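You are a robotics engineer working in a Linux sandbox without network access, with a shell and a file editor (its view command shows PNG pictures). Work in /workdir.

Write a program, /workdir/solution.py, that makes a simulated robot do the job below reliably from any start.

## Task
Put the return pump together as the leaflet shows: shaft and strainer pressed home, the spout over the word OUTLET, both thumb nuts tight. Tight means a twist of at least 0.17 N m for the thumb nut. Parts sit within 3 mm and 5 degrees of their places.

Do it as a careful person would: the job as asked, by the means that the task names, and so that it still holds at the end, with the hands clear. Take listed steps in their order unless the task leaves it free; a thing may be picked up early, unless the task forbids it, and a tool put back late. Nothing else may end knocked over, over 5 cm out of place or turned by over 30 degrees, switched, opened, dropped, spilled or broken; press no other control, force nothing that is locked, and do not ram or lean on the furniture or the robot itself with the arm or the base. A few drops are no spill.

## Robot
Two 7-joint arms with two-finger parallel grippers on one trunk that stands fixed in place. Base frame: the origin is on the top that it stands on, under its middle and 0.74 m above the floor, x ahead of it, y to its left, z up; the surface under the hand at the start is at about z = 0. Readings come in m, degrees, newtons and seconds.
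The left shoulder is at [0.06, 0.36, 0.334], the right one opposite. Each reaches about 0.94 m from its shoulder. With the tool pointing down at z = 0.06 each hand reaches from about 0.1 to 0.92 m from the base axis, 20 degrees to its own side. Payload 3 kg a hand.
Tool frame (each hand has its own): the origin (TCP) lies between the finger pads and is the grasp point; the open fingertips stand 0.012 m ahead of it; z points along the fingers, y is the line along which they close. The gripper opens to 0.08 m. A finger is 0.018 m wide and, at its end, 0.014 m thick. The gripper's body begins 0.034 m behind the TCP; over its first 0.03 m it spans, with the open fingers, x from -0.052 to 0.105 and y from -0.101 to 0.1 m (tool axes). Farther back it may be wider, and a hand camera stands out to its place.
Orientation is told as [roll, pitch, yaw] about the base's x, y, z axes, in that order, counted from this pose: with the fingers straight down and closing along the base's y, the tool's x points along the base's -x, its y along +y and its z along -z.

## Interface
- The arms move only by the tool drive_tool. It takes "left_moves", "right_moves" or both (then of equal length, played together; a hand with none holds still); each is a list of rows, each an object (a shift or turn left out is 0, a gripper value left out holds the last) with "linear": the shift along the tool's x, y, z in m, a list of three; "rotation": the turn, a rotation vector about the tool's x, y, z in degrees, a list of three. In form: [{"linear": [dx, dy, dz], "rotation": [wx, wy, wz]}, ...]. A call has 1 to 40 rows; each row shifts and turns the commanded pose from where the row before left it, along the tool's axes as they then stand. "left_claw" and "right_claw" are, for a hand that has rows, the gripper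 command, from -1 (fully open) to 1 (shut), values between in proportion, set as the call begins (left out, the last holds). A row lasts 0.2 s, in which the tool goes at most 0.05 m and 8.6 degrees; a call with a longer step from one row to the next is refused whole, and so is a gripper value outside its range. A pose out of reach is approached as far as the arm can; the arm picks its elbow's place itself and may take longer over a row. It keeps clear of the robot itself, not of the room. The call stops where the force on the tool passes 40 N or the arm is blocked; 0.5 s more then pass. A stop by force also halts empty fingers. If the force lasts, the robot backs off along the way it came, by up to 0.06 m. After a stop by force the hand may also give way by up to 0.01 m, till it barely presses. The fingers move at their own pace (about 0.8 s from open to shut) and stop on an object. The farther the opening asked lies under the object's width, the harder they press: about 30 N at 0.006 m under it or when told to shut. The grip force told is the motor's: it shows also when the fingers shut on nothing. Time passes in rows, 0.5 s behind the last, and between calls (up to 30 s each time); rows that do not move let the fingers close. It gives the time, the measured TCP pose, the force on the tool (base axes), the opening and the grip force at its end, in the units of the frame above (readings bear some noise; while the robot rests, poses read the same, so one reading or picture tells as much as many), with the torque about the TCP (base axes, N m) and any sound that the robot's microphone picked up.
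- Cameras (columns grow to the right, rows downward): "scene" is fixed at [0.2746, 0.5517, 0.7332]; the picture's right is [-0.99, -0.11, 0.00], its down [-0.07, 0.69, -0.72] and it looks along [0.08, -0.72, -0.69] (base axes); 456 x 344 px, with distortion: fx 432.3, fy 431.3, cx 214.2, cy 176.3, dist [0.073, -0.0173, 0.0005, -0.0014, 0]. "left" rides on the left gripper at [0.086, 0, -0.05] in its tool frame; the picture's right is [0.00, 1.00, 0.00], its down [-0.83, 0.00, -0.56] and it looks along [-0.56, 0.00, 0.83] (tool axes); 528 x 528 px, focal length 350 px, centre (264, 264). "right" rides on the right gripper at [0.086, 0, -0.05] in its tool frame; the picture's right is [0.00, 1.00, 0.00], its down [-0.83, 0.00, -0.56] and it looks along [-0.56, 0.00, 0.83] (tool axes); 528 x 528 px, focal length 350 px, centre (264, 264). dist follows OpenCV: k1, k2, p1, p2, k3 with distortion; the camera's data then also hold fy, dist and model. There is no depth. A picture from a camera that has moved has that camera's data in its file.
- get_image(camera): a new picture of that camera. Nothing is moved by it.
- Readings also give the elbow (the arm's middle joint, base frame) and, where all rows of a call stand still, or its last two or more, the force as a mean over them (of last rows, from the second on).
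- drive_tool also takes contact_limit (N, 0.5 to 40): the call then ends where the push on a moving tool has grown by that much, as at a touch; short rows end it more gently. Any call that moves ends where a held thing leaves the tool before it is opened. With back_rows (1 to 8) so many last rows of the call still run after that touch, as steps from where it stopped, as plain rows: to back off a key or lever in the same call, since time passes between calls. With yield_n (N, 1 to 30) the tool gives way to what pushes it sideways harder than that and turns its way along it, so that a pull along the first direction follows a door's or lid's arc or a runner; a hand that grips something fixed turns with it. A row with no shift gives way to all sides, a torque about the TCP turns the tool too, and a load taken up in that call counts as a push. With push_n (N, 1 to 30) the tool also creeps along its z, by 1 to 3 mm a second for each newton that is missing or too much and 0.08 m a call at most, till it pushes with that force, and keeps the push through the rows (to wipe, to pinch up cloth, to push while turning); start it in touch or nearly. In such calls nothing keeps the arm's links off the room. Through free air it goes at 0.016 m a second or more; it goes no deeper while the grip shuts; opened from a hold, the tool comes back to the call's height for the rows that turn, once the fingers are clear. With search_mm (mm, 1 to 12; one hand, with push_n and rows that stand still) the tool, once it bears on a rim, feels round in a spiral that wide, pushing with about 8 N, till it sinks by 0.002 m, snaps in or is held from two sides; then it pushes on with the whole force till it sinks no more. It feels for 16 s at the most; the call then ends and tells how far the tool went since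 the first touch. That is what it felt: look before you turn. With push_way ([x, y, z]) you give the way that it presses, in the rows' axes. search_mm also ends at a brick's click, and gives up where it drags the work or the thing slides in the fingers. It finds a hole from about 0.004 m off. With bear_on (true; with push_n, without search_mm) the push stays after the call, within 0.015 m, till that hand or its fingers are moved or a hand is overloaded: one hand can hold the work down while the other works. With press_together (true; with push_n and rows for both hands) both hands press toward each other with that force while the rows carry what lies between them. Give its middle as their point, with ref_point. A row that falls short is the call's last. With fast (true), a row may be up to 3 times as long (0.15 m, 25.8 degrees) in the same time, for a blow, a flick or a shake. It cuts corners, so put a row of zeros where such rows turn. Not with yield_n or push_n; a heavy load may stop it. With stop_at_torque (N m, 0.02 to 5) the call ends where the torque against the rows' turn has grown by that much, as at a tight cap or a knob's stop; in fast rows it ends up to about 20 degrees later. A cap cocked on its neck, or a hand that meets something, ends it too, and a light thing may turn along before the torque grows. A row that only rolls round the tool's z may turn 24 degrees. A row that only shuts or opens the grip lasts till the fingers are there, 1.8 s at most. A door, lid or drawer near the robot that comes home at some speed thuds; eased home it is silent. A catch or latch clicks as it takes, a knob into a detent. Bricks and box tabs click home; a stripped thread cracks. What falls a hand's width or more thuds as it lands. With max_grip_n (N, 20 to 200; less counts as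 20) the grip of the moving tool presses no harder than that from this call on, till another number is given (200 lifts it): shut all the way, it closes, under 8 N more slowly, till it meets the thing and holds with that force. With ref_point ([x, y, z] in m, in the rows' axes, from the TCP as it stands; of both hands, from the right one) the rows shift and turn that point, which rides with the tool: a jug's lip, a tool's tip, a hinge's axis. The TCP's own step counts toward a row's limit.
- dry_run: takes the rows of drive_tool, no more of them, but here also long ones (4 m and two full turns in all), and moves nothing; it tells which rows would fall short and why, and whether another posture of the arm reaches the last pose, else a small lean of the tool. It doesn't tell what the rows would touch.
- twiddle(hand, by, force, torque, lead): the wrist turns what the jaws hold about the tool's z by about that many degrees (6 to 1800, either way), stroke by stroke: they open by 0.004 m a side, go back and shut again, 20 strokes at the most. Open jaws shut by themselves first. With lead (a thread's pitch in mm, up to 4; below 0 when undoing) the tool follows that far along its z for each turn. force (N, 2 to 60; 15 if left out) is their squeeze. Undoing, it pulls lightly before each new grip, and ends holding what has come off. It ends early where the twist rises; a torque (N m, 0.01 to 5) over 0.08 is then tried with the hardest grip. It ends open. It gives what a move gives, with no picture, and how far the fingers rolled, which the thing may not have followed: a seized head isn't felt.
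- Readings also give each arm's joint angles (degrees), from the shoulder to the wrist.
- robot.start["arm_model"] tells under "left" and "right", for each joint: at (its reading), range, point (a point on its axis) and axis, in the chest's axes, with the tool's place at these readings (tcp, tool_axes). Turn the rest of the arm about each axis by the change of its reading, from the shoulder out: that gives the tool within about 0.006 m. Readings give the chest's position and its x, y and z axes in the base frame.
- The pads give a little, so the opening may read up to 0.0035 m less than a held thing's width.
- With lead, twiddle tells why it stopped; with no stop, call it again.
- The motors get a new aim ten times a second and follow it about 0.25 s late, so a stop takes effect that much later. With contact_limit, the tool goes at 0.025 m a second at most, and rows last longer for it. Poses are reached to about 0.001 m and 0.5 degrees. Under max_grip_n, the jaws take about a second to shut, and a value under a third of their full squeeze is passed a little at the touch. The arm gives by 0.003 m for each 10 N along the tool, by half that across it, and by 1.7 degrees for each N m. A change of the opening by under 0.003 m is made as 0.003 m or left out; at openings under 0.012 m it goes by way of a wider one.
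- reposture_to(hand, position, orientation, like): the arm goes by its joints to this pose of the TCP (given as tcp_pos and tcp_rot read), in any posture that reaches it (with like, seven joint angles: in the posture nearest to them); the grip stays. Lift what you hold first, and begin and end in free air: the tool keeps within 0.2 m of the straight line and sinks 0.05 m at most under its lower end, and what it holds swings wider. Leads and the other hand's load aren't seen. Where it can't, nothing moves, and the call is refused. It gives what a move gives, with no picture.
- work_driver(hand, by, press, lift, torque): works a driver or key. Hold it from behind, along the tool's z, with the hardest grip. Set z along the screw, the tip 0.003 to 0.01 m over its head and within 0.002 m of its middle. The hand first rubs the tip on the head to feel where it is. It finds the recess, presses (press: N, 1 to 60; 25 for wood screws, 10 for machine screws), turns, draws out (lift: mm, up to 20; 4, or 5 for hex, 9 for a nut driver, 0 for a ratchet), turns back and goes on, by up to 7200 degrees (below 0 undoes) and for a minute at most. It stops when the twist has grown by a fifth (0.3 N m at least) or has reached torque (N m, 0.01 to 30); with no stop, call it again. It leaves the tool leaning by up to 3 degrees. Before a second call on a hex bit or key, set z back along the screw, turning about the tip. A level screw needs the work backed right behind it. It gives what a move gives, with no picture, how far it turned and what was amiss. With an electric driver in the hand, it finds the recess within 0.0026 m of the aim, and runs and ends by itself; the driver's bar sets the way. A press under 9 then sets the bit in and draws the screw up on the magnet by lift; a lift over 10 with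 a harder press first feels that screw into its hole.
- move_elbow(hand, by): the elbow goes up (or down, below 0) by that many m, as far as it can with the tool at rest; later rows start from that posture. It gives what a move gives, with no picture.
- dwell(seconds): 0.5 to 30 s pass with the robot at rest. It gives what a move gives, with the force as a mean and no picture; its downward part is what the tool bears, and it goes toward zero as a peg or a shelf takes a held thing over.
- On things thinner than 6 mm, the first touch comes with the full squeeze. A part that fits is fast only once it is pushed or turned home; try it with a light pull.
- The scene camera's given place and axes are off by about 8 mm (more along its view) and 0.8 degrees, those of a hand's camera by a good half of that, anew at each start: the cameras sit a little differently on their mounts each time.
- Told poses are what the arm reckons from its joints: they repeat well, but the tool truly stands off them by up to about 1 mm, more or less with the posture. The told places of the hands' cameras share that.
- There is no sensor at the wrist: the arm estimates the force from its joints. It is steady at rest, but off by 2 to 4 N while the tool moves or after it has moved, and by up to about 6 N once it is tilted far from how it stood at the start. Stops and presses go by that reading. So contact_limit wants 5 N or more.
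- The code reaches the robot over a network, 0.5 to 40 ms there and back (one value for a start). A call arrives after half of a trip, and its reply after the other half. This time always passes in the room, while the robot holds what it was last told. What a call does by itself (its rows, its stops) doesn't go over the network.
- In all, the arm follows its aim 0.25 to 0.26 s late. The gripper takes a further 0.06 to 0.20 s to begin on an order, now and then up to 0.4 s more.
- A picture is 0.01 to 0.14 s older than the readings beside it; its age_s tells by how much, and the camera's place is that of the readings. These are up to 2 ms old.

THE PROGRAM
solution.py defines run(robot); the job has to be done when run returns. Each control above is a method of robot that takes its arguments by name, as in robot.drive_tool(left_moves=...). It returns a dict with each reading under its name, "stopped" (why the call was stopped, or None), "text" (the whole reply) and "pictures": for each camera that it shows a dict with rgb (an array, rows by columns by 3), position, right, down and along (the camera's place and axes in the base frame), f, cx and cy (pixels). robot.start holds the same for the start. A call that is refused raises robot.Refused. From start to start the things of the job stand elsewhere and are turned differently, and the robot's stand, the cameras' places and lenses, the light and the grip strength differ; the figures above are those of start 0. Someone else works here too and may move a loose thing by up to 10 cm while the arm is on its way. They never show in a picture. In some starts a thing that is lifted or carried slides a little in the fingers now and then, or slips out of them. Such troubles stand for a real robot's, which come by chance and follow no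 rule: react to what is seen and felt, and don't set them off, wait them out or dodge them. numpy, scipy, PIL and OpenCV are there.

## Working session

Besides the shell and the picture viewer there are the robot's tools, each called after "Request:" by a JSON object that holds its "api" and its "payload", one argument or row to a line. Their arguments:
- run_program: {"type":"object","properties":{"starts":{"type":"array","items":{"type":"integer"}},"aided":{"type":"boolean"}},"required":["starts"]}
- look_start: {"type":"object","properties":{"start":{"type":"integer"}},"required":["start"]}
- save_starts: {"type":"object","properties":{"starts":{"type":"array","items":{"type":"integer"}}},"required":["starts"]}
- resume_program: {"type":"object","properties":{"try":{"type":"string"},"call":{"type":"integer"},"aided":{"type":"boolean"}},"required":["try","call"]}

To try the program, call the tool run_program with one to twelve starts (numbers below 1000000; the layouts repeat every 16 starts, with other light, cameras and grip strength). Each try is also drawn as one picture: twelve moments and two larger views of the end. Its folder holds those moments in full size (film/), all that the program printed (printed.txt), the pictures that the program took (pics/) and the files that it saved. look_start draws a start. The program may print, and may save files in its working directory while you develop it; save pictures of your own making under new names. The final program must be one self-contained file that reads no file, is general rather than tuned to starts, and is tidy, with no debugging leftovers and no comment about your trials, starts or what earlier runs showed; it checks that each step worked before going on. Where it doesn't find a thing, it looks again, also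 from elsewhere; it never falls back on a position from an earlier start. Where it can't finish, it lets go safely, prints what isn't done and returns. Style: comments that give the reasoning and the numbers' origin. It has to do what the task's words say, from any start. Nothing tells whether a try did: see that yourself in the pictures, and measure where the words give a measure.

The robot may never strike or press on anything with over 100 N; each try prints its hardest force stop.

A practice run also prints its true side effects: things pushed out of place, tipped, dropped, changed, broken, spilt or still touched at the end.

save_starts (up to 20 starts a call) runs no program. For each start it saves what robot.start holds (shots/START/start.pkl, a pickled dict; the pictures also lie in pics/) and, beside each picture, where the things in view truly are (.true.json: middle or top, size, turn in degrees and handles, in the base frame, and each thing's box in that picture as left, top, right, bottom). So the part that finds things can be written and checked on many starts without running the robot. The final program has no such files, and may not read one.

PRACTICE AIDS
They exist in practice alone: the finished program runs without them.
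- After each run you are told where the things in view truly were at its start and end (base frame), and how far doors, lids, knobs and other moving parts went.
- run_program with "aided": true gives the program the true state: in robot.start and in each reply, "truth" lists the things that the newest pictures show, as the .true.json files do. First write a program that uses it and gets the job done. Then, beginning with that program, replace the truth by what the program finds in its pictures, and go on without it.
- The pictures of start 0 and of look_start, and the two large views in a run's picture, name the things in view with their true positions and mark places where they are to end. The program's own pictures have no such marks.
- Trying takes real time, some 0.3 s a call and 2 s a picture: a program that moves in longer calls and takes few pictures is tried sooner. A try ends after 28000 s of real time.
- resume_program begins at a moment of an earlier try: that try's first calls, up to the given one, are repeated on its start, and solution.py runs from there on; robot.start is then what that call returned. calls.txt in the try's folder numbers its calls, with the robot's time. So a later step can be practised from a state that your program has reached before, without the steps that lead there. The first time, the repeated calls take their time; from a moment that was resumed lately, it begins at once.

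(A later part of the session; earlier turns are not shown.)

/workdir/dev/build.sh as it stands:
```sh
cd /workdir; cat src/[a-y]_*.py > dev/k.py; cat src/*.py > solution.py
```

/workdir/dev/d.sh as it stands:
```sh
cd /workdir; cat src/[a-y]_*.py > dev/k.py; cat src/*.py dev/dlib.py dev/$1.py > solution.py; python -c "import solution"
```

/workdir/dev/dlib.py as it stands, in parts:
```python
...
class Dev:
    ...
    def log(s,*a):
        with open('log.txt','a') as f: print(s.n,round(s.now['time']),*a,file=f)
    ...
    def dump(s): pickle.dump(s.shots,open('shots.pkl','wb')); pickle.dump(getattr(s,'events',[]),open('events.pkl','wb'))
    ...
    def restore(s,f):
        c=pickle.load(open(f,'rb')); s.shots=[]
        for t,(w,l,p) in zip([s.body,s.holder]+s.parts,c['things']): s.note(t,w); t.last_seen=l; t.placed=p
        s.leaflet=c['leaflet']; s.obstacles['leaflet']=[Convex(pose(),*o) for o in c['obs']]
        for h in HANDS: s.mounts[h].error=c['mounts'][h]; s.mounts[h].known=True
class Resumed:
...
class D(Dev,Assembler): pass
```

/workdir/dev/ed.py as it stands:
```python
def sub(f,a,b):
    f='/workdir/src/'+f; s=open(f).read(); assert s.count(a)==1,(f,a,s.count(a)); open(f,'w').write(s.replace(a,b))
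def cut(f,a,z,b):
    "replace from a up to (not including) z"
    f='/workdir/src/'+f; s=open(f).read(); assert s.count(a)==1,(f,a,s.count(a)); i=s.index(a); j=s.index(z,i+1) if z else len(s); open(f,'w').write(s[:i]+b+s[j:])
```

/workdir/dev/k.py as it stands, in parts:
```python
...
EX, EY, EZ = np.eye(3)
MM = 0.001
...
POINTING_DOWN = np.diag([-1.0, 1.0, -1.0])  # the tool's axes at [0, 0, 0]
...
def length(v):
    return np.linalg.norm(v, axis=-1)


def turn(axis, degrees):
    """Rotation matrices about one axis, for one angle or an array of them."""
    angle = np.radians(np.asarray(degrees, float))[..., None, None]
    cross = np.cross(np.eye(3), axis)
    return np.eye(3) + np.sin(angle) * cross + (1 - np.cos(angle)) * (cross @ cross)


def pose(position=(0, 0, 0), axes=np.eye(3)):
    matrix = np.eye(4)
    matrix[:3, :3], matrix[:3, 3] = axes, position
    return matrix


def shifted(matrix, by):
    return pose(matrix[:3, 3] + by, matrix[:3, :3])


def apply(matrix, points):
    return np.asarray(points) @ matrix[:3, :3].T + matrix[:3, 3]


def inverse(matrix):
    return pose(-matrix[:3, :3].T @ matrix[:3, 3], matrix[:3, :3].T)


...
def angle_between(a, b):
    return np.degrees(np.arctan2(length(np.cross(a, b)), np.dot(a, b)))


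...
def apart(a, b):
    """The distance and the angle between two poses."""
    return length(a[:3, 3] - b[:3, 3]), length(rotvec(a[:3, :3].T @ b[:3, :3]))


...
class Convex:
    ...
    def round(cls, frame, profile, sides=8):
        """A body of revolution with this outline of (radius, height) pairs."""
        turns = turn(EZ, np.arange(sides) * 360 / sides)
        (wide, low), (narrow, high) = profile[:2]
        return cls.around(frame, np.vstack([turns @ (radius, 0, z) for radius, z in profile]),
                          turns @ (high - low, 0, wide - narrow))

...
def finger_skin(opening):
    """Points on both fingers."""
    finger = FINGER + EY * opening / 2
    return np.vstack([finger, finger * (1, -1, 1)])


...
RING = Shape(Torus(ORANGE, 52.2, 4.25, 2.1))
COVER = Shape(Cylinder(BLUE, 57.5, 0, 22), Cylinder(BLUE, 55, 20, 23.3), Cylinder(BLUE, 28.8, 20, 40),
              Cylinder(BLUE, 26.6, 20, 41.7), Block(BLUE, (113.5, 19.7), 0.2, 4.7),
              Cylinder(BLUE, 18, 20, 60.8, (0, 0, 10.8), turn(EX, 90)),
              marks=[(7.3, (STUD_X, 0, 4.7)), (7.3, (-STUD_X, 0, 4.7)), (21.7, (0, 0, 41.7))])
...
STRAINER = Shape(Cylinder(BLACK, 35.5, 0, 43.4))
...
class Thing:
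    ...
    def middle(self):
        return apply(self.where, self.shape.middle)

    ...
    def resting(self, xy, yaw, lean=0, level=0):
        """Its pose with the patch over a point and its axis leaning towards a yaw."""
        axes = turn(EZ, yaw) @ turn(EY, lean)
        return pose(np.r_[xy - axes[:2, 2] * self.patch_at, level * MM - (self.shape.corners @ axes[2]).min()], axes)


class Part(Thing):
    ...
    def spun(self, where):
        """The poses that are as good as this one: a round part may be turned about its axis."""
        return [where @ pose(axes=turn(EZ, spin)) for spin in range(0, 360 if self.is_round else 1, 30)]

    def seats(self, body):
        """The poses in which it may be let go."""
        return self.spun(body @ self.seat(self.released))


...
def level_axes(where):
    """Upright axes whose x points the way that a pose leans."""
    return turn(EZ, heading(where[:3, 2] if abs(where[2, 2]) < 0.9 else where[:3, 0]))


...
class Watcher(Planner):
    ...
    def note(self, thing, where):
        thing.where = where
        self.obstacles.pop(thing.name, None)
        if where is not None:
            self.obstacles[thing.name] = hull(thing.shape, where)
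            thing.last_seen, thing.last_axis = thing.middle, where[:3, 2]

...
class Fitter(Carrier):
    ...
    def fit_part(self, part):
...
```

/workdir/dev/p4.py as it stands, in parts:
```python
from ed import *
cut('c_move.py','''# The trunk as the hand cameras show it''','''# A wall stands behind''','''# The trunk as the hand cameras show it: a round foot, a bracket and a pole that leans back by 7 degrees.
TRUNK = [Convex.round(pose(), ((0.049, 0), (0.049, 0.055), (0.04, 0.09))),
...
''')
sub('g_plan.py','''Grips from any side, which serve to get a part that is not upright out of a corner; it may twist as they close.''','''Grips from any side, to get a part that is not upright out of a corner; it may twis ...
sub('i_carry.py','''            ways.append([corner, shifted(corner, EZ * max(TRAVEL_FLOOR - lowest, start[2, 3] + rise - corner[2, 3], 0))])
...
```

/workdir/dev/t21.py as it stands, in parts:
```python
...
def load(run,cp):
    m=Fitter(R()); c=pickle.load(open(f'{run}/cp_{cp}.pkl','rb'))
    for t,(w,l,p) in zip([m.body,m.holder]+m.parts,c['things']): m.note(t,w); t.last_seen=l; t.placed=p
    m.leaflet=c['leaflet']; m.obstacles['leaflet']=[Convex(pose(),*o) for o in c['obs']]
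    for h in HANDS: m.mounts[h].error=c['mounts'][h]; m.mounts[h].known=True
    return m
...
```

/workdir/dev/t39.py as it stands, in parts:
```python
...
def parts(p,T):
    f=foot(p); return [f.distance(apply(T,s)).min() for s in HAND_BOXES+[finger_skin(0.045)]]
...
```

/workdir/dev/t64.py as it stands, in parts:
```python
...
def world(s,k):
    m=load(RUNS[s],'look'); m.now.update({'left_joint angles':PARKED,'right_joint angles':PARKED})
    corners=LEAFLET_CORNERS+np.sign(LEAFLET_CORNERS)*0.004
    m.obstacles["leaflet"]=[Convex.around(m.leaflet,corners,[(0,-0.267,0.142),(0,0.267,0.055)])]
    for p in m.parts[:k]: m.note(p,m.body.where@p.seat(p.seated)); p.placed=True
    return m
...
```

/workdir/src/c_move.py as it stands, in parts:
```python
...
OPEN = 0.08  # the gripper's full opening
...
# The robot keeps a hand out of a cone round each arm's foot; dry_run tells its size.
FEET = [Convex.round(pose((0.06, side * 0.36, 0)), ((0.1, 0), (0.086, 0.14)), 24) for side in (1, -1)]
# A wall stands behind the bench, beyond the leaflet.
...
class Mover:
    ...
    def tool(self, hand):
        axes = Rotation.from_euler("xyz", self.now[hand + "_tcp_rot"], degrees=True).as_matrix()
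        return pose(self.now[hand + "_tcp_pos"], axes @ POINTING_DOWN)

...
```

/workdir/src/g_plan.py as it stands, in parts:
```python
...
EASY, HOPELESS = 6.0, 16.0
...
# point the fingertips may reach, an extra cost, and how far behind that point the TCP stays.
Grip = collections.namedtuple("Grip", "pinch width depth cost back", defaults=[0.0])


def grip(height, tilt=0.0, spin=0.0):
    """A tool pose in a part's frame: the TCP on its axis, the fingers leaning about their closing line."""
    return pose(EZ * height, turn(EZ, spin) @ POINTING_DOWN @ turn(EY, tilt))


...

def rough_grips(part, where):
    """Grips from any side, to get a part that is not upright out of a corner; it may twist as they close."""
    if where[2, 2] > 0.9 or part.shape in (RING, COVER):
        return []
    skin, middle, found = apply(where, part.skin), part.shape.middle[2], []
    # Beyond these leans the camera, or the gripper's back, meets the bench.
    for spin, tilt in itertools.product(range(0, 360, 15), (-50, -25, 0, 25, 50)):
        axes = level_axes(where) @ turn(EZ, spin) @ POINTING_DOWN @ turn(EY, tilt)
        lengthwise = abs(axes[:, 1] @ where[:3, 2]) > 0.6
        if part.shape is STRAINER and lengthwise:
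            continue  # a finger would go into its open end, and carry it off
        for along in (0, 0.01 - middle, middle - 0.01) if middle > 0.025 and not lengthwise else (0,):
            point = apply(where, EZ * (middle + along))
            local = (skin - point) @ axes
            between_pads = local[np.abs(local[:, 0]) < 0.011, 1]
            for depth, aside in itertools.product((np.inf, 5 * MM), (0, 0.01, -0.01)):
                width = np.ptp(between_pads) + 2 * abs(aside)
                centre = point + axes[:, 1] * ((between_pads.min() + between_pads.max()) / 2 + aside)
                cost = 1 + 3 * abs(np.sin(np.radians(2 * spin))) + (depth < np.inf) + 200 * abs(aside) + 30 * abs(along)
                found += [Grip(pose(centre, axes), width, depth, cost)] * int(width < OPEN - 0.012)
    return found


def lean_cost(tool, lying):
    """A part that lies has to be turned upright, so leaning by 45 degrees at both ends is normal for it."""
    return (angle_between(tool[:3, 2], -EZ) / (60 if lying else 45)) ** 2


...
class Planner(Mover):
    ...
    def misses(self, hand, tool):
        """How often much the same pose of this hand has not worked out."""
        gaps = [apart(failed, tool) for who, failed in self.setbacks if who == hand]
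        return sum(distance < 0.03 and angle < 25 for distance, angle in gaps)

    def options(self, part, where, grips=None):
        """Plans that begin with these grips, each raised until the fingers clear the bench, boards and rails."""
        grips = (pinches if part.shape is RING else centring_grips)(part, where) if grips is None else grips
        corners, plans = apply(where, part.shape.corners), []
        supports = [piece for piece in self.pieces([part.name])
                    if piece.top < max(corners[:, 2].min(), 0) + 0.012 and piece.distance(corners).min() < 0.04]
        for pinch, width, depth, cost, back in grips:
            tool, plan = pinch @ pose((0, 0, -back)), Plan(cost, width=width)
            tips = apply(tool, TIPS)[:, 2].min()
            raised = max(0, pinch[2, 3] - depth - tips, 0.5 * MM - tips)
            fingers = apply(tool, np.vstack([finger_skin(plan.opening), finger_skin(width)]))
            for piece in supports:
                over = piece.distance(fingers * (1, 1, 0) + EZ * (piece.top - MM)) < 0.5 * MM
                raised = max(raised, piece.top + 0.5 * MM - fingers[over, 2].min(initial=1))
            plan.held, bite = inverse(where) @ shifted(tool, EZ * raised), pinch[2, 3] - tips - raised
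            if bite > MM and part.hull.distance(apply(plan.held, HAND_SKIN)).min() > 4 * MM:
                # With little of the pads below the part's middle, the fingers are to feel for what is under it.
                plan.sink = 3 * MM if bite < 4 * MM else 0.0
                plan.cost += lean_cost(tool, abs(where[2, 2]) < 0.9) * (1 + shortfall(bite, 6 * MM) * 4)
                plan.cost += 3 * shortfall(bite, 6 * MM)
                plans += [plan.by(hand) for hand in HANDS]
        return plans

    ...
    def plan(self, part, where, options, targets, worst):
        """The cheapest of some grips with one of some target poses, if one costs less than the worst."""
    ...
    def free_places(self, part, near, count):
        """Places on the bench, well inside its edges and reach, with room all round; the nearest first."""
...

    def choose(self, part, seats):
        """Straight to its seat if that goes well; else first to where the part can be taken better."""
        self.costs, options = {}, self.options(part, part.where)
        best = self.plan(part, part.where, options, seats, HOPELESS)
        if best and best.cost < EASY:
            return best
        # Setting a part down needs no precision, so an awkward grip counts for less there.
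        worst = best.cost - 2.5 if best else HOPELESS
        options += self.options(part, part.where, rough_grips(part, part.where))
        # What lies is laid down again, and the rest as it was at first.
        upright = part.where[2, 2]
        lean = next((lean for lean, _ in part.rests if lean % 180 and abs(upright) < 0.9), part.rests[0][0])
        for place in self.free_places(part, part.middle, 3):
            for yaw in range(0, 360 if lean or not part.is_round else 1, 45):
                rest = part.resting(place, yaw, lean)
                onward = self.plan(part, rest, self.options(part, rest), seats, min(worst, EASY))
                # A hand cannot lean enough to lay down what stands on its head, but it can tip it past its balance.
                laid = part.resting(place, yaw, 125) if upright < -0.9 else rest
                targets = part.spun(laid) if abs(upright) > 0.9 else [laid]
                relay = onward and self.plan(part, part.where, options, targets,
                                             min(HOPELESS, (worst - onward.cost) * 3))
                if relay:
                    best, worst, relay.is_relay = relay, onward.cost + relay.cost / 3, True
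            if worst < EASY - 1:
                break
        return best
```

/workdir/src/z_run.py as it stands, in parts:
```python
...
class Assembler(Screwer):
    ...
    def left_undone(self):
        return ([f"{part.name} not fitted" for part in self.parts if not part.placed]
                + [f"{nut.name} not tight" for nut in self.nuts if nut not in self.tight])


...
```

```bash
cd /workdir/dev; cp -r ../src ../keep/src_070; cat > e1.py <<'EOF'
from ed import *
cut('g_plan.py','def rough_grips(part, where):','def lean_cost','''def rough_grips(part, where, ways):
    """Grips to get a part that is not upright out of a corner; it may twist, or be raked in, as they close."""
    if where[2, 2] > 0.9 or part.shape in (RING, COVER):
        return []
    skin, found = apply(where, part.skin), []
    for spin, tilt, roll, along, aside, shallow in ways:
        axes = level_axes(where) @ turn(EZ, spin) @ POINTING_DOWN @ turn(EY, tilt) @ turn(EX, roll)
        lengthwise = abs(axes[:, 1] @ where[:3, 2]) > 0.6
        if lengthwise and (abs(along) > 0.5 or part.shape is STRAINER):
            continue  # a finger would go into the strainer's open end, and carry it off
        point = apply(where, part.shape.middle * (1 + along))
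        local = (skin - point) @ axes
        between_pads = local[np.abs(local[:, 0]) < 0.011, 1]
        width = np.ptp(between_pads) + 2 * abs(aside)
        centre = point + axes[:, 1] * ((between_pads.min() + between_pads.max()) / 2 + aside)
        cost = 1 + 3 * abs(np.sin(np.radians(2 * spin))) + abs(along) + min(200 * abs(aside), 2.5) + round(shallow)
        if width < OPEN - 0.012:
            found.append(Grip(pose(centre, axes), width, 5 * MM if round(shallow) else np.inf, cost))
    return found


''')
sub('g_plan.py','''"pinch width depth cost back", defaults=[0.0])
''','''"pinch width depth cost back", defaults=[0.0])
# Rough grips: the tool's spin, its lean (beyond 50 degrees the gripper's back meets the bench) and its roll, the place
# along the part from -1 to 1, how far the part is beside the fingers' middle, and whether only their tips take it.
ROUGH_WAYS = list(itertools.product(range(0, 360, 15), (-50, -25, 0, 25, 50), [0], (0, -0.7, 0.7), (0, -0.01, 0.01),
                                    (0, 1)))
ROUGH_RANGE = (0, -55, -15, -0.92, -0.027, 0), (360, 55, 15, 0.92, 0.027, 1)
''')
sub('g_plan.py','''        """How often much the same pose of this hand has not worked out."""
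        gaps = [apart(failed, tool) for who, failed in self.setbacks if who == hand]
        return sum(distance < 0.03 and angle < 25 for distance, angle in gaps)
''','''        """How much speaks against a pose of this hand: it has not worked out before, or much the same one has not."""
        gaps = [apart(failed, tool) for who, failed in self.setbacks if who == hand]
        return (sum(distance < 4 * MM and angle < 6 for distance, angle in gaps)
                + min(2, sum(distance < 0.03 and angle < 25 for distance, angle in gaps)))
''')
sub('g_plan.py','''            raised = max(0, pinch[2, 3] - depth - tips, 0.5 * MM - tips)
            fingers = apply(tool, np.vstack([finger_skin(plan.opening), finger_skin(width)]))
''','''            fingers = apply(tool, np.vstack([finger_skin(plan.opening), finger_skin(width)]))
            raised = max(0, pinch[2, 3] - depth - tips, 0.5 * MM - fingers[:, 2].min())
''')
sub('g_plan.py','''            plan.held, bite = inverse(where) @ shifted(tool, EZ * raised), pinch[2, 3] - tips - raised
''','''            plan.held = inverse(where) @ shifted(tool, EZ * raised)
            bite = pinch[2, 3] - tips - raised - abs(tool[2, 1]) * part.width / 2  # of the higher finger
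''')
cut('g_plan.py','    def choose(self, part, seats):',None,'''    def relay(self, part, options, seats, best):
        """A plan to lay a part where it can be taken better, if that beats the best plan so far, or else that one."""
        # Setting a part down needs no precision, so an awkward grip counts for less there.
        worst = best.cost - 2.5 if best else HOPELESS
        # What lies is laid down again, and the rest as it was at first.
        upright = part.where[2, 2]
        lean = next((lean for lean, _ in part.rests if lean % 180 and abs(upright) < 0.9), part.rests[0][0])
        for place in self.free_places(part, part.middle, 3):
            for yaw in range(0, 360 if lean or not part.is_round else 1, 45):
                rest = part.resting(place, yaw, lean)
                onward = self.plan(part, rest, self.options(part, rest), seats, min(worst, EASY))
                # A hand cannot lean enough to lay down what stands on its head, but it can tip it past its balance.
                laid = part.resting(place, yaw, 125) if upright < -0.9 else rest
                targets = part.spun(laid) if abs(upright) > 0.9 else [laid]
                relay = onward and self.plan(part, part.where, options, targets,
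                                             min(HOPELESS, (worst - onward.cost) * 3))
                if relay:
                    best, worst, relay.is_relay = relay, onward.cost + relay.cost / 3, True
            if worst < EASY - 1:
                break
        return best

    def choose(self, part, seats):
        """Straight to its seat if that goes well; else first aside, and in a tight corner with any grip that fits."""
        self.costs, options = {}, self.options(part, part.where)
        best = self.plan(part, part.where, options, seats, HOPELESS)
        if best and best.cost < EASY:
            return best
        for ways in (ROUGH_WAYS, self.random.uniform(*ROUGH_RANGE, (6000, 6))):
            rough = self.options(part, part.where, rough_grips(part, part.where, ways))
            best = self.relay(part, options + rough, seats, best)
            if best:
                break
        return best


''')
sub('c_move.py','((0.1, 0), (0.086, 0.14)), 24)','((0.102, 0), (0.089, 0.14)), 24)')
EOF
python e1.py; sh build.sh; cat > t67.py <<'EOF'
from t64 import *
B=pickle.load(open('mc0.pkl','rb'))+pickle.load(open('mc1.pkl','rb'))
for i,(s,k,kind,w,c) in list(enumerate(B))[int(sys.argv[1])::2]:
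    m=world(s,k); p=m.parts[k]; m.note(p,w); ft=min(length(p.middle[:2]-a.shoulder[:2]) for a in m.arms.values())
    if w[2,2]>0.9 or ft<0.11: continue
    t=time.time(); pl=m.choose(p,p.seats(m.body.where))
    print(i,s,p.name[:9],kind,(p.middle[:2]*1000).round(),f't{angle_between(w[:3,2],EZ):.0f}','foot',round(1000*ft),c and round(c,1),'|',pl and (round(pl.cost,1),pl.hand,round(pl.width*1000)),f'{time.time()-t:.0f}s',flush=True)
EOF
export OMP_NUM_THREADS=1 OPENBLAS_NUM_THREADS=1; (python t67.py 0 > a0.txt 2>&1 &); timeout 570 python t67.py 1 > a1.txt 2>&1; sleep 5; sort -n a0.txt a1.txt
```

```text
5 10 shaft drop [209. 297.] t90 foot 162 11.7 | (np.float64(11.5), 'right', 12) 5s
6 10 first thu drop [ 172. -361.] t90 foot 112 None | None 69s
7 10 second th far [ 155. -301.] t77 foot 112 None | None 62s
8 12 strainer move [ 87. -33.] t89 foot 328 None | (np.float64(10.5), 'left', 60) 17s
9 12 strainer drop [103. -77.] t90 foot 286 None | (np.float64(10.3), 'left', 45) 17s
10 14 shaft far [191. -12.] t90 foot 371 9.4 | (np.float64(9.4), 'right', 44) 12s
13 0 shaft drop [ 96. 215.] t90 foot 149 12.2 | (np.float64(12.2), 'right', 49) 8s
15 4 first thu move [ 148. -264.] t89 foot 130 11.3 | (np.float64(11.5), 'left', 41) 28s
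17 4 first thu drop [ 177. -338.] t77 foot 119 None | None 64s
20 8 shaft far [206. -22.] t90 foot 368 12.7 | (np.float64(12.7), 'left', 18) 9s
21 8 strainer far [ 327. -135.] t90 foot 349 None | (np.float64(6.7), 'left', 45) 11s
22 10 second th drop [ 183. -359.] t90 foot 123 None | None 68s
23 12 first thu move [92. 36.] t90 foot 326 None | (np.float64(7.1), 'right', 45) 22s
24 1 shaft far [187. -35.] t90 foot 349 9.1 | (np.float64(9.1), 'right', 44) 12s
25 3 strainer move [ 168. -311.] t90 foot 118 None | (np.float64(13.1), 'left', 65) 17s
27 5 first thu drop [206.  35.] t90 foot 357 None | None 44s
29 9 impeller drop [  27. -227.] t82 foot 137 10.2 | (np.float64(10.6), 'left', 52) 23s
31 11 shaft drop [185. 410.] t90 foot 135 9.9 | (np.float64(10.0), 'right', 12) 17s
32 13 impeller drop [216. 337.] t82 foot 157 10.7 | (np.float64(10.0), 'right', 42) 19s
35 3 shaft far [384. 157.] t90 foot 382 None | None 14s
36 3 first thu far [379. 225.] t77 foot 346 None | (np.float64(12.9), 'left', 52) 40s
37 3 strainer far [374. 391.] t90 foot 315 None | (np.float64(12.5), 'left', 62) 34s
38 5 first thu far [513.  16.] t77 foot 569 None | (np.float64(8.9), 'right', 51) 57s
39 7 shaft far [397. 232.] t90 foot 360 13.2 | (np.float64(13.2), 'left', 37) 9s
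41 9 shaft drop [108. 205.] t90 foot 162 9.6 | (np.float64(9.6), 'right', 54) 7s
```

```bash
cd /workdir/dev; cat x13.py | head -30; cat > x15.py <<'EOF'
def run(robot):
    m=D(Resumed(robot)); m.restore('/workdir/runs/070_start116/cp_3.pkl')
    try:
        m.fit_part(m.nuts[0])
    except Exception as e: m.log(traceback.format_exc()); print('FAILED',repr(e))
    m.log('END',m.left_undone(),'cpu',round(time.process_time())); m.dump()
EOF
sh d.sh x15
```

```text
def run(robot):
    m=D(Resumed(robot)); m.restore('/workdir/runs/055_start35/cp_0.pkl')
    p=m.impeller; m.note(p,m.body.where@p.seat(0.046)); hand='right'
    plans=[Plan(0,hand,grip(0.064+0.012,0,spin)) for spin in range(0,360,45)]
    ways=[[shifted(p.where@pl.held,EZ*0.06),p.where@pl.held] for pl in plans]
    plan,way=min(zip(plans,ways),key=lambda pr:m.best_posture(hand,pr[1])[0]); plan.target=p.where
    m.go(hand,way); m.glide(hand,way[0],opening=0.022); m.pump=m.body.where
    m.feel_down(p,plan,0.052); free=m.force(hand); m.feel_down(p,plan,0.042)
    for k in range(40):
        m.line(hand,shifted(m.commanded(hand),-EZ*MM),step=MM,rest=3); F=m.force(hand)-free
        if F[2]>15: m.picture(hand)
        m.log('level',mmv(m.level(plan)),F.round(1),m.sounds,[(t['centre'][2],t['foot_top_z']) for t in m.true if 'imp' in t['name'] or 'shaft' in t['name']])
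        if F[2]>33 or m.level(plan)<0.03: break
    m.glide(hand,way[0],step=0.003); m.picture(hand)
    m.log(m.sounds,[(t['centre'][2],t['foot_top_z']) for t in m.true if 'imp' in t['name'] or 'shaft' in t['name']])
```

Request:
{"api": "resume_program", "payload": {
  "try": "070_start116",
  "call": 321,
  "aided": true
}}

```text
start 116: the program ran to its end; ended at 743 s after 93 calls; force stops 0; side effects: none; picture: runs/072_start116/film.png
truly, at the start (base frame, m): impeller middle [0.221, 0.069, 0.033], turned -158.0 degrees; orange seal ring middle [0.128, 0.135, 0.021], turned -83.0 degrees; blue pump cover middle [0.144, -0.094, 0.021], turned 12.0 degrees; thumb nut middle [0.203, -0.211, 0.013], turned 101.0 degrees; thumb nut middle [0.216, -0.279, 0.013], turned 35.0 degrees; intake strainer middle [0.35, -0.424, 0.018], turned 14.0 degrees; leaflet middle [0.65, -0.04, 0.133], turned -82.0 degrees
truly, at the end (base frame, m): orange seal ring middle [0.291, -0.121, 0.086], turned -120.0 degrees; blue pump cover middle [0.274, -0.121, 0.109], turned -90.0 degrees; thumb nut middle [0.203, -0.211, 0.013], turned 101.0 degrees; thumb nut middle [0.29, -0.074, 0.117], turned 46.0 degrees; intake strainer middle [0.35, -0.424, 0.018], turned 14.0 degrees; pump parts holder middle [0.124, 0.17, 0.014], turned -83.0 degrees; leaflet middle [0.65, -0.04, 0.133], turned -82.0 degrees
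```

```bash
cd /workdir; grep -v "   enter\|    enter\|press " runs/072_start116/log.txt | cut -c1-200 | head -40
```

```text
0 539 PLAN first thumb nut [ 216.3 -279.1   12.2] (np.float64(1.8), 'left', 'tilt', 105, 'camera down', 'w', 25, '', 'relay', array([ 326. , -300. ,   12.4]))
3 570   refit first thumb nut 0.02 est [ 213.5 -278.8   12.2] tilt 88.8 | true-est [-47.5  -6.2  -0.2] tilt 90 z [-0.006, 0.03] shot 0
3 570   spot first thumb nut est [ 163.8 -285.8   10.7] tilt 77.0 | true-est [2.2 0.8 1.3] tilt 90 z [-0.006, 0.03]
3 570 PLAN first thumb nut [ 163.8 -285.8   10.7] (np.float64(8.9), 'left', 'tilt', 101, 'camera down', 'w', 18, '', 'relay', array([ 423. , -283. ,   12.4]))
6 600   refit first thumb nut 0.8 est [ 167.6 -285.    12.4] tilt 90.0 | true-est [-1.6  0.  -0.4] tilt 90 z [-0.006, 0.03] shot 1
6 600 PLAN first thumb nut [ 167.6 -285.    12.4] (np.float64(8.0), 'left', 'tilt', 114, 'camera down', 'w', 21, '', 'relay', array([ 416. , -300. ,   12.4]))
9 630   refit first thumb nut 0.87 est [ 167.3 -285.3   12.4] tilt 90.0 | true-est [-1.3  0.3 -0.4] tilt 90 z [-0.006, 0.03] shot 2
9 630   refit second thumb nut 0.76 est [ 203.2 -212.4   12.4] tilt 90.0 | true-est [-0.2  1.4  0.6] tilt 90 z [0.0, 0.025] shot 2
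13 633   refit first thumb nut 0.83 est [ 167.9 -285.3   12.3] tilt 90.0 | true-est [-1.9  0.3 -0.3] tilt 90 z [-0.006, 0.03] shot 3
15 639   shut left 0.0126 [ 180.8 -283.5   22. ]
18 642   TAKE gap 0.0126
38 666   refit first thumb nut 0.61 est [ 435.3 -301.    10.7] tilt 77.0 | true-est [0.7 1.  0.3] tilt 77 z [-0.008, 0.029] shot 4
38 666   spot first thumb nut est [ 435.2 -301.    10.7] tilt 77.0 | true-est [0.8 1.  0.3] tilt 77 z [-0.008, 0.029]
38 666 PLAN first thumb nut [ 435.2 -301.    10.7] (np.float64(1.5), 'right', 'tilt', 45, 'camera down', 'w', 25, '', '', array([290.2, -74.8,  98.4]))
40 675   LEG left 2 from [45. 15. 17. 30. -1. 52. 77.] to [-2.  5. 11. 62. -1. 58. 51.] got [11.  5. -3. 62.  1. 58. 51.] other [-148.  -15.   -1.  125.   -0.   70.    0.]
48 690   refit first thumb nut 0.95 est [ 436.  -300.2   10.7] tilt 77.0 | true-est [-0.   0.2  0.3] tilt 77 z [-0.008, 0.029] shot 5
52 693   refit first thumb nut 0.95 est [ 435.8 -300.1   10.7] tilt 77.0 | true-est [0.2 0.1 0.3] tilt 77 z [-0.008, 0.029] shot 6
54 699   shut right 0.0234 [ 446.3 -297.3   15.6]
57 703   TAKE gap 0.0234
73 719   inhand 1 0.77 est [289.4 -74.8 133.4] tilt 1.1 | true-est [-0.4 -0.2  0.6] tilt 1 z [0.116, 0.152] moved(tool) [-0.5 -0.7 -0.4] [ 0.1  1.1 -0.1] pump [-0.4  1.1  0.3] shot 7
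77 725     ! enter right [295.2 -74.1 132.5] F ('inst', [0.7, -0.5, 0.8]) T 0.2 gap 0.0234 stopped in row 6 (right hand): the force on the tool changed by as much as was asked; the   
80 729   ENTER False aside [ 3.  -1.7] F [-0.7 -2.4  8.5] level 103.0 off [ 3.8 -2. ]
85 735   ENTER True aside [0. 0.] F [ 2.7 -3.  -0.2] level 98.8 off [ 0.1 -0.4]
88 739   PRESS True level 98.8
93 743   onpump first thumb nut 1 0.84 [-0.4  0.1  0.1] est [290.4 -74.3 116.7] tilt 0.2 | true-est [-0.4  0.3  0.3] tilt 0 z [0.099, 0.135] shot 8
93 743 CHECKPOINT 4 cpu 93
93 743 END ['second thumb nut not fitted', 'strainer not fitted', 'first thumb nut not tight', 'second thumb nut not tight'] cpu 93
```

```bash
cd /workdir; sh dev/d.sh x5; cat dev/lg.sh
```

```text
# compact log: lg.sh RUN [from-regex] [n] [width]
grep -v -E "^[0-9]+ [0-9]+ +(run|press|enter) |^ +(File|[~^]|self\.|m\.|return|raise|for )" runs/$1/log.txt | sed -e 's/np.float64//; s/array//; s/  */ /g; s/first thumb nut/nut1/; s/second thumb nut/nut2/; s/ tilt/ t/g; s/true-est/err/' | awk -v p="${2:-CHECKPOINT look}" '$0~p{f=1} f' | head -${3:-200} | cut -c1-${4:-170}
```

Request:
{"api": "run_program", "payload": {
  "starts": [122,123,124,125,126,127,128,129,130,131,132,133],
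  "aided": true
}}

```text
start 122: the program ran to its end; ended at 1369 s after 907 calls; force stops 0; side effects: none; picture: runs/073_start122/film.png
truly, at the start (base frame, m): impeller middle [0.13, 0.189, 0.033], turned -171.0 degrees; blue pump cover middle [0.362, -0.246, 0.021], turned 170.0 degrees; thumb nut middle [0.235, -0.33, 0.013], turned 140.0 degrees; thumb nut middle [0.256, -0.389, 0.013], turned -138.0 degrees; intake strainer middle [0.237, -0.255, 0.018], turned 132.0 degrees; leaflet middle [0.563, 0.057, 0.133], turned -81.0 degrees
truly, at the end (base frame, m): blue pump cover middle [0.275, -0.02, 0.109], turned -90.0 degrees; thumb nut middle [0.29, 0.026, 0.111], turned 81.0 degrees; thumb nut middle [0.29, -0.066, 0.111], turned -104.0 degrees; intake strainer middle [0.291, -0.02, 0.138], turned 22.0 degrees; leaflet middle [0.563, 0.057, 0.133], turned -81.0 degrees
done

start 123: the program ran to its end; ended at 1612 s after 1019 calls; force stops 0; side effects: none; picture: runs/073_start123/film.png
truly, at the start (base frame, m): impeller middle [0.468, -0.223, 0.033], turned -6.0 degrees; blue pump cover middle [0.063, -0.153, 0.021], turned 85.0 degrees; thumb nut middle [0.265, -0.286, 0.013], turned -90.0 degrees; intake strainer middle [0.23, -0.519, 0.018], turned 178.0 degrees; leaflet middle [0.642, -0.2, 0.133], turned -94.0 degrees
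truly, at the end (base frame, m): impeller middle [0.291, -0.12, 0.074], turned -10.0 degrees; blue pump cover middle [0.275, -0.121, 0.109], turned -90.0 degrees; ceramic shaft middle [0.29, -0.12, 0.071], turned -42.0 degrees; thumb nut middle [0.29, -0.074, 0.111], turned -34.0 degrees; thumb nut middle [0.29, -0.166, 0.111], turned -136.0 degrees; intake strainer middle [0.291, -0.121, 0.138], turned 19.0 degrees; leaflet middle [0.642, -0.2, 0.133], turned -94.0 degrees; pump parts holder middle [0.239, 0.252, 0.014], turned -79.0 degrees
cover: the left hand did not arrive: stopped in row 5 (left hand): the held thing left the tool; the commanded pose is now the measured one
first thumb nut: the right hand did not arrive: stopped in row 3 (right hand): the held thing left the tool; the commanded pose is now the measured one
done

start 124: the program ran to its end; ended at 1265 s after 869 calls; force stops 0; side effects: none; picture: runs/073_start124/film.png
truly, at the start (base frame, m): impeller middle [0.121, 0.223, 0.033], turned 70.0 degrees; orange seal ring middle [0.256, 0.188, 0.021], turned -124.0 degrees; ceramic shaft middle [0.308, 0.265, 0.051], turned -124.0 degrees; thumb nut middle [0.176, 0.056, 0.013], turned 164.0 degrees; thumb nut middle [0.279, -0.16, 0.013], turned -127.0 degrees; intake strainer middle [0.125, -0.114, 0.018], turned -16.0 degrees; leaflet middle [0.557, 0.055, 0.133], turned -111.0 degrees; pump parts holder middle [0.275, 0.217, 0.014], turned -124.0 degrees
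truly, at the end (base frame, m): blue pump cover middle [0.275, -0.02, 0.109], turned -90.0 degrees; thumb nut middle [0.29, -0.066, 0.111], turned -135.0 degrees; thumb nut middle [0.29, 0.026, 0.111], turned 58.0 degrees; intake strainer middle [0.291, -0.02, 0.138], turned 15.0 degrees; leaflet middle [0.557, 0.055, 0.133], turned -111.0 degrees; pump parts holder middle [0.275, 0.217, 0.014], turned -124.0 degrees
done

start 125: the program ran to its end; ended at 1611 s after 1024 calls; force stops 0; side effects: none; picture: runs/073_start125/film.png
truly, at the start (base frame, m): impeller middle [0.258, 0.355, 0.033], turned 124.0 degrees; orange seal ring middle [0.184, 0.492, 0.021], turned -129.0 degrees; blue pump cover middle [0.251, -0.29, 0.021], turned -99.0 degrees; ceramic shaft middle [0.242, 0.565, 0.051], turned -129.0 degrees; thumb nut middle [0.415, 0.064, 0.013], turned 104.0 degrees; intake strainer middle [0.375, -0.112, 0.018], turned 34.0 degrees; leaflet middle [0.591, 0.268, 0.133], turned -97.0 degrees
truly, at the end (base frame, m): orange seal ring middle [0.29, 0.18, 0.086], turned 55.0 degrees; blue pump cover middle [0.275, 0.18, 0.109], turned -90.0 degrees; thumb nut middle [0.29, 0.134, 0.111], turned -149.0 degrees; thumb nut middle [0.29, 0.226, 0.111], turned -81.0 degrees; intake strainer middle [0.291, 0.18, 0.138], turned 72.0 degrees; leaflet middle [0.591, 0.268, 0.133], turned -97.0 degrees; pump parts holder middle [0.206, 0.52, 0.014], turned -129.0 degrees
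first thumb nut: the left hand did not arrive: stopped in row 3 (left hand): the held thing left the tool; the commanded pose is now the measured one
first thumb nut: the right hand did not arrive: stopped in row 4 (right hand): the held thing left the tool; the commanded pose is now the measured one
first thumb nut: the left hand did not arrive: stopped in row 3 (left hand): the held thing left the tool; the commanded pose is now the measured one
strainer: the right hand did not arrive: stopped in row 6 (right hand): the held thing left the tool; the commanded pose is now the measured one
done

start 126: the program ran to its end; ended at 1333 s after 899 calls; force stops 0; side effects: none; picture: runs/073_start126/film.png
truly, at the start (base frame, m): impeller middle [0.215, -0.104, 0.033], turned -82.0 degrees; blue pump cover middle [0.394, -0.188, 0.021], turned 44.0 degrees; thumb nut middle [0.397, -0.052, 0.013], turned -42.0 degrees; thumb nut middle [0.131, -0.233, 0.013], turned -83.0 degrees; intake strainer middle [0.266, -0.349, 0.018], turned -121.0 degrees; leaflet middle [0.608, -0.14, 0.133], turned -92.0 degrees
truly, at the end (base frame, m): orange seal ring middle [0.291, -0.02, 0.086], turned 26.0 degrees; blue pump cover middle [0.274, -0.02, 0.109], turned -90.0 degrees; thumb nut middle [0.29, 0.026, 0.111], turned 86.0 degrees; thumb nut middle [0.29, -0.066, 0.111], turned -158.0 degrees; intake strainer middle [0.291, -0.02, 0.138], turned 18.0 degrees; leaflet middle [0.608, -0.14, 0.133], turned -92.0 degrees
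done

start 127: the program ran to its end; ended at 1232 s after 809 calls; force stops 0; side effects: none; picture: runs/073_start127/film.png
truly, at the start (base frame, m): impeller middle [0.108, 0.229, 0.033], turned 89.0 degrees; orange seal ring middle [0.33, 0.409, 0.021], turned -111.0 degrees; blue pump cover middle [0.408, 0.198, 0.021], turned -141.0 degrees; ceramic shaft middle [0.363, 0.496, 0.051], turned -111.0 degrees; thumb nut middle [0.25, -0.091, 0.013], turned 24.0 degrees; thumb nut middle [0.142, 0.134, 0.013], turned 65.0 degrees; intake strainer middle [0.371, -0.389, 0.018], turned 16.0 degrees; leaflet middle [0.65, 0.101, 0.133], turned -101.0 degrees; pump parts holder middle [0.342, 0.442, 0.014], turned -111.0 degrees
truly, at the end (base frame, m): orange seal ring middle [0.291, 0.081, 0.086], turned -150.0 degrees; blue pump cover middle [0.275, 0.08, 0.109], turned -90.0 degrees; thumb nut middle [0.29, 0.034, 0.111], turned -115.0 degrees; thumb nut middle [0.29, 0.126, 0.111], turned 58.0 degrees; intake strainer middle [0.291, 0.08, 0.138], turned -29.0 degrees; leaflet middle [0.65, 0.101, 0.133], turned -101.0 degrees; pump parts holder middle [0.342, 0.442, 0.014], turned -111.0 degrees
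done

start 128: the program ran to its end; ended at 1267 s after 845 calls; force stops 0; side effects: none; picture: runs/073_start128/film.png
truly, at the start (base frame, m): impeller middle [0.296, 0.044, 0.033], turned -42.0 degrees; orange seal ring middle [0.145, 0.077, 0.021], turned -74.0 degrees; blue pump cover middle [0.142, -0.193, 0.021], turned 61.0 degrees; ceramic shaft middle [0.119, 0.166, 0.051], turned -74.0 degrees; thumb nut middle [0.285, -0.353, 0.013], turned 62.0 degrees; thumb nut middle [0.237, -0.427, 0.013], turned 158.0 degrees; intake strainer middle [0.447, -0.345, 0.018], turned 138.0 degrees; leaflet middle [0.577, -0.037, 0.133], turned -106.0 degrees
truly, at the end (base frame, m): orange seal ring middle [0.291, -0.121, 0.086], turned -60.0 degrees; blue pump cover middle [0.274, -0.121, 0.109], turned -90.0 degrees; thumb nut middle [0.29, -0.074, 0.111], turned 73.0 degrees; thumb nut middle [0.29, -0.166, 0.111], turned -127.0 degrees; intake strainer middle [0.29, -0.121, 0.138], turned 45.0 degrees; leaflet middle [0.577, -0.037, 0.133], turned -106.0 degrees; pump parts holder middle [0.138, 0.105, 0.014], turned -74.0 degrees
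done

start 129: the program ran to its end; ended at 1351 s after 928 calls; force stops 0; side effects: none; picture: runs/073_start129/film.png
truly, at the start (base frame, m): impeller middle [0.459, 0.158, 0.033], turned 159.0 degrees; orange seal ring middle [0.12, 0.164, 0.021], turned -106.0 degrees; blue pump cover middle [0.392, -0.161, 0.021], turned 116.0 degrees; ceramic shaft middle [0.146, 0.254, 0.051], turned -106.0 degrees; thumb nut middle [0.248, -0.341, 0.013], turned 43.0 degrees; thumb nut middle [0.398, -0.494, 0.013], turned -46.0 degrees; leaflet middle [0.578, -0.157, 0.133], turned -91.0 degrees
truly, at the end (base frame, m): blue pump cover middle [0.275, -0.02, 0.109], turned -90.0 degrees; thumb nut middle [0.29, -0.066, 0.111], turned 52.0 degrees; thumb nut middle [0.29, 0.026, 0.111], turned 58.0 degrees; intake strainer middle [0.291, -0.02, 0.138], turned -33.0 degrees; leaflet middle [0.578, -0.157, 0.133], turned -91.0 degrees; pump parts holder middle [0.13, 0.198, 0.014], turned -106.0 degrees
second thumb nut: the left hand did not arrive: stopped in row 5 (left hand): the held thing left the tool; the commanded pose is now the measured one
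strainer: the left hand did not arrive: stopped in row 9 (left hand): the held thing left the tool; the commanded pose is now the measured one
done

start 130: the program ran to its end; ended at 1311 s after 853 calls; force stops 0; side effects: none; picture: runs/073_start130/film.png
truly, at the start (base frame, m): impeller middle [0.207, 0.318, 0.033], turned 159.0 degrees; orange seal ring middle [0.353, 0.368, 0.021], turned -109.0 degrees; blue pump cover middle [0.215, -0.24, 0.021], turned 131.0 degrees; ceramic shaft middle [0.384, 0.456, 0.051], turned -109.0 degrees; thumb nut middle [0.24, -0.003, 0.013], turned 83.0 degrees; intake strainer middle [0.373, -0.022, 0.018], turned 35.0 degrees; pump parts holder middle [0.365, 0.401, 0.014], turned -109.0 degrees; leaflet middle [0.62, 0.069, 0.133], turned -95.0 degrees
truly, at the end (base frame, m): blue pump cover middle [0.274, 0.181, 0.109], turned -90.0 degrees; thumb nut middle [0.29, 0.134, 0.111], turned 28.0 degrees; thumb nut middle [0.29, 0.226, 0.111], turned 60.0 degrees; intake strainer middle [0.291, 0.181, 0.138], turned -30.0 degrees; pump parts holder middle [0.365, 0.401, 0.014], turned -109.0 degrees; leaflet middle [0.62, 0.069, 0.133], turned -95.0 degrees
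done

start 131: the program ran to its end; ended at 1290 s after 856 calls; force stops 0; side effects: none; picture: runs/073_start131/film.png
truly, at the start (base frame, m): impeller middle [0.294, 0.348, 0.033], turned -131.0 degrees; orange seal ring middle [0.153, 0.472, 0.021], turned -116.0 degrees; blue pump cover middle [0.294, -0.034, 0.021], turned 11.0 degrees; ceramic shaft middle [0.194, 0.555, 0.051], turned -116.0 degrees; thumb nut middle [0.369, -0.19, 0.013], turned 103.0 degrees; thumb nut middle [0.27, -0.142, 0.013], turned 19.0 degrees; intake strainer middle [0.191, -0.249, 0.018], turned 74.0 degrees
truly, at the end (base frame, m): blue pump cover middle [0.274, 0.18, 0.109], turned -90.0 degrees; thumb nut middle [0.29, 0.226, 0.111], turned 56.0 degrees; thumb nut middle [0.29, 0.134, 0.111], turned -117.0 degrees; intake strainer middle [0.291, 0.18, 0.138], turned -30.0 degrees; leaflet middle [0.512, 0.311, 0.133], turned -85.0 degrees; pump parts holder middle [0.167, 0.505, 0.014], turned -117.0 degrees
done

start 132: the program ran to its end; ended at 1363 s after 890 calls; force stops 0; side effects: none; picture: runs/073_start132/film.png
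truly, at the start (base frame, m): impeller middle [0.221, 0.069, 0.033], turned -158.0 degrees; orange seal ring middle [0.128, 0.135, 0.021], turned -83.0 degrees; blue pump cover middle [0.144, -0.094, 0.021], turned 12.0 degrees; thumb nut middle [0.203, -0.211, 0.013], turned 101.0 degrees; thumb nut middle [0.216, -0.279, 0.013], turned 35.0 degrees; intake strainer middle [0.35, -0.423, 0.018], turned 14.0 degrees; leaflet middle [0.65, -0.04, 0.133], turned -82.0 degrees
truly, at the end (base frame, m): impeller middle [0.29, -0.12, 0.074], turned 116.0 degrees; orange seal ring middle [0.291, -0.119, 0.086], turned 1.0 degrees; blue pump cover middle [0.274, -0.121, 0.109], turned -90.0 degrees; ceramic shaft middle [0.29, -0.12, 0.071], turned -39.0 degrees; thumb nut middle [0.29, -0.074, 0.111], turned 70.0 degrees; thumb nut middle [0.29, -0.166, 0.111], turned -158.0 degrees; intake strainer middle [0.291, -0.121, 0.138], turned -30.0 degrees; leaflet middle [0.65, -0.04, 0.133], turned -82.0 degrees; pump parts holder middle [0.124, 0.17, 0.014], turned -83.0 degrees
done

start 133: the program ran to its end; ended at 1272 s after 843 calls; force stops 0; side effects: none; picture: runs/073_start133/film.png
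truly, at the start (base frame, m): impeller middle [0.353, 0.256, 0.033], turned 103.0 degrees; orange seal ring middle [0.215, 0.32, 0.021], turned -85.0 degrees; blue pump cover middle [0.437, -0.024, 0.021], turned -79.0 degrees; ceramic shaft middle [0.207, 0.413, 0.051], turned -85.0 degrees; thumb nut middle [0.36, -0.229, 0.013], turned 160.0 degrees; intake strainer middle [0.281, -0.266, 0.018], turned 120.0 degrees; leaflet middle [0.62, -0.053, 0.133], turned -93.0 degrees
truly, at the end (base frame, m): impeller middle [0.29, 0.03, 0.074], turned 91.0 degrees; orange seal ring middle [0.291, 0.03, 0.086], turned -150.0 degrees; blue pump cover middle [0.274, 0.031, 0.109], turned -91.0 degrees; thumb nut middle [0.29, 0.076, 0.111], turned 108.0 degrees; thumb nut middle [0.29, -0.016, 0.111], turned -145.0 degrees; intake strainer middle [0.29, 0.03, 0.138], turned 30.0 degrees; leaflet middle [0.62, -0.053, 0.133], turned -93.0 degrees; pump parts holder middle [0.212, 0.355, 0.014], turned -85.0 degrees
done
```

```bash
cd /workdir; cat src/k_screw.py; for r in runs/073_*; do echo $r; grep "stroke\|TIGHTEN" $r/log.txt | sed 's/np.float64//g' | awk '/TIGHTEN/{print "   ",prev} {prev=$0}' | cut -c1-100; done | head -60
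```

```text
# ------------------------------------------------------------------ the thumb nuts
PITCH = 1.0 * MM  # from how far a nut sinks with each turn
# The fingers close across the line of the studs; rolled further than this they would meet the cover's intake.
SWING = 50
TIGHT = 0.17  # N m, as the task asks
HEAD_OPENING = 0.036


class Screwer(Fitter):
    def reach_nut(self, nut):
        """Bring open fingers down round a nut's head; gives the hand and its pose in the middle of a stroke."""
        options = []
        for hand, spin in itertools.product(HANDS, (0, 180)):
            held = grip(32 * MM, 0, spin)
            rolls = [nut.where @ held @ pose(axes=turn(EZ, roll)) for roll in (-SWING, 0, SWING, 0)]
            way = [shifted(rolls[-1], EZ * STAND_OFF)] + rolls
            options.append((self.best_posture(hand, way)[0] + 2 * self.misses(hand, way[-1]), hand, held, way))
        _, hand, held, way = min(options, key=lambda option: option[0])
        self.setbacks.append((hand, way[-1]))  # until the work on the nut is done
        self.go(hand, way)
        if not self.in_reach(hand, way[0], way[-1], *way[1:]):
            raise Trouble("the arm cannot roll there")
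        self.glide(hand, way[0], opening=HEAD_OPENING)
        tool = self.seen_body([self.picture(hand)]) @ inverse(self.body.where) @ nut.where @ held
        self.line(hand, shifted(tool, EZ * STAND_OFF), tool, step=4 * MM, contact_limit=TOUCH + 3)
        if apart(self.tool(hand), tool)[0] > 3 * MM:
            raise Trouble("the fingers met something beside it")
        return hand, tool

    def leave_nut(self, nut, hand, middle):
        self.glide(hand, middle)
        self.withdraw(hand, [nut.name], rise=STAND_OFF)
        self.setbacks.pop()

    def grip_nut(self, hand, middle):
        """Roll back with open fingers, and shut them for the next stroke."""
        self.glide(hand, middle @ pose(axes=turn(EZ, -SWING)))
        self.fingers(hand, 0)
        if not 0.02 < self.gap(hand) < 0.027:
            raise Trouble("it is not between the fingers")

    def roll(self, hand, degrees, step, **options):
        count = int(np.ceil(degrees / step))
        return self.drive(hand, [{"linear": [0, 0, 0], "rotation": [0, 0, degrees / count]}] * count, **options)

    def run_down(self, nut):
        """Spin a nut down its stud to just above the cover, which one nut alone would tip on its seal."""
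        hand, middle = self.reach_nut(nut)
        level, sinking = (inverse(self.body.where) @ nut.where)[2, 3], PITCH * 2 * SWING / 360
        for _ in range(round((level - nut.seated - 0.6 * MM) / sinking)):
            self.grip_nut(hand, middle)
            # A free nut stays well under this torque, even with the errors of a reading in motion.
            stopped = self.roll(hand, 2 * SWING, 20, stop_at_torque=0.4)["stopped"]
            self.fingers(hand, HEAD_OPENING)
            if not stopped:
                level, middle = level - sinking, shifted(middle, -EZ * sinking)
                self.note(nut, self.body.where @ nut.seat(level))
        self.leave_nut(nut, hand, middle)
        where, score = self.seen_on_pump(nut, [self.picture(hand)], nut.seat(level), [MM, MM, 2 * MM, 2, 2, 0])
        if score > PLAIN and where[2, 3] > nut.seated + 2.5 * MM:
            self.note(nut, self.body.where @ nut.seat(where[2, 3]))
            raise Trouble("it has not run down its stud")

    def felt_stroke(self, hand):
        """Roll through a stroke in small steps, and give the twist after each."""
        twists = []
        for _ in range(2 * SWING // 10):
            if self.roll(hand, 10, 5)["stopped"]:
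                raise Trouble("the fingers met something beside it")
            twists.append(-self.tool(hand)[:3, 2] @ self.now[hand + "_torque"])
        return np.sort(twists)

    def tighten(self, nut):
        """Turn a nut finger tight: until the pads slip round its head, which limits the twist to about 0.4 N m."""
        hand, middle = self.reach_nut(nut)
        self.glide(hand, middle @ pose(axes=turn(EZ, -SWING)))
        idle = np.median(self.felt_stroke(hand))  # what joint friction alone reads in this posture
        hard_strokes = 0
        for _ in range(9):
            self.grip_nut(hand, middle)
            # Single readings scatter by 0.1 N m, so the three highest of a stroke count, and in two strokes.
            hard_strokes += self.felt_stroke(hand)[-3:].mean() - idle > TIGHT + 0.05
            self.fingers(hand, HEAD_OPENING)
            if hard_strokes == 2:
                self.note(nut, self.body.where @ nut.seat(nut.seated))
                return self.leave_nut(nut, hand, middle)
        raise Trouble("it does not come tight")

    def work_nut(self, work, nut):
        """Try some work on a nut up to three times, letting go in between; False if it never went through."""
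        for _ in range(3):
            try:
                work(nut)
                return True
            except Trouble as trouble:
                print(f"{nut.name}: {trouble}")
                self.hands_off()
        return False

    def hands_off(self):
        for hand in HANDS:
            if self.tool(hand)[2, 3] < 0.15 and not len(self.load[hand]):
                self.fingers(hand, max(self.gap(hand), HEAD_OPENING))
                self.withdraw(hand, rise=STAND_OFF)


runs/073_start122
    699 1111   stroke left med 0.4 top [0.45 0.48 0.62]
    758 1178   stroke left med 0.36 top [0.44 0.47 0.51]
    804 1227   stroke left med 0.38 top [0.41 0.42 0.48]
runs/073_start123
    819 1339   stroke left med 0.21 top [0.24 0.27 0.44]
    878 1407   stroke left med 0.26 top [0.38 0.38 0.52]
    924 1457   stroke left med 0.21 top [0.26 0.32 0.32]
runs/073_start124
    696 1062   stroke left med 0.22 top [0.28 0.29 0.33]
    742 1112   stroke left med 0.21 top [0.3  0.31 0.33]
    788 1162   stroke left med 0.22 top [0.36 0.37 0.49]
runs/073_start125
    829 1360   stroke right med 0.32 top [0.47 0.47 0.56]
    875 1412   stroke right med 0.36 top [0.48 0.51 0.58]
    921 1462   stroke right med 0.39 top [0.58 0.62 0.72]
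runs/073_start126
    705 1086   stroke left med 0.2 top [0.22 0.27 0.31]
    764 1152   stroke left med 0.23 top [0.26 0.31 0.4 ]
    810 1202   stroke left med 0.18 top [0.24 0.25 0.39]
runs/073_start127
    665 1063   stroke right med 0.26 top [0.31 0.31 0.31]
    712 1117   stroke right med 0.21 top [0.31 0.39 0.5 ]
    758 1168   stroke right med 0.32 top [0.38 0.43 0.44]
runs/073_start128
    651 1001   stroke left med 0.22 top [0.31 0.44 0.6 ]
    697 1052   stroke left med 0.36 top [0.42 0.49 0.55]
    743 1102   stroke left med 0.28 top [0.53 0.54 0.59]
runs/073_start129
    704 1091   stroke left med 0.31 top [0.35 0.38 0.45]
    776 1169   stroke left med 0.28 top [0.34 0.4  0.42]
    822 1219   stroke left med 0.22 top [0.29 0.35 0.39]
runs/073_start130
    704 1138   stroke right med 0.11 top [0.17 0.21 0.26]
    750 1190   stroke right med 0.23 top [0.3  0.33 0.35]
    796 1241   stroke right med 0.19 top [0.26 0.4  0.42]
runs/073_start131
    688 1088   stroke right med 0.2 top [0.25 0.26 0.29]
    747 1154   stroke right med 0.25 top [0.36 0.37 0.38]
    793 1204   stroke right med 0.17 top [0.21 0.33 0.45]
runs/073_start132
    725 1171   stroke left med 0.48 top [0.52 0.63 0.66]
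    784 1237   stroke left med 0.4 top [0.48 0.51 0.59]
    830 1286   stroke left med 0.42 top [0.49 0.52 0.54]
runs/073_start133
    673 1056   stroke left med 0.25 top [0.35 0.42 0.43]
    737 1136   stroke right med 0.41 top [0.49 0.51 0.61]
    783 1188   stroke right med 0.26 top [0.45 0.47 0.47]
```

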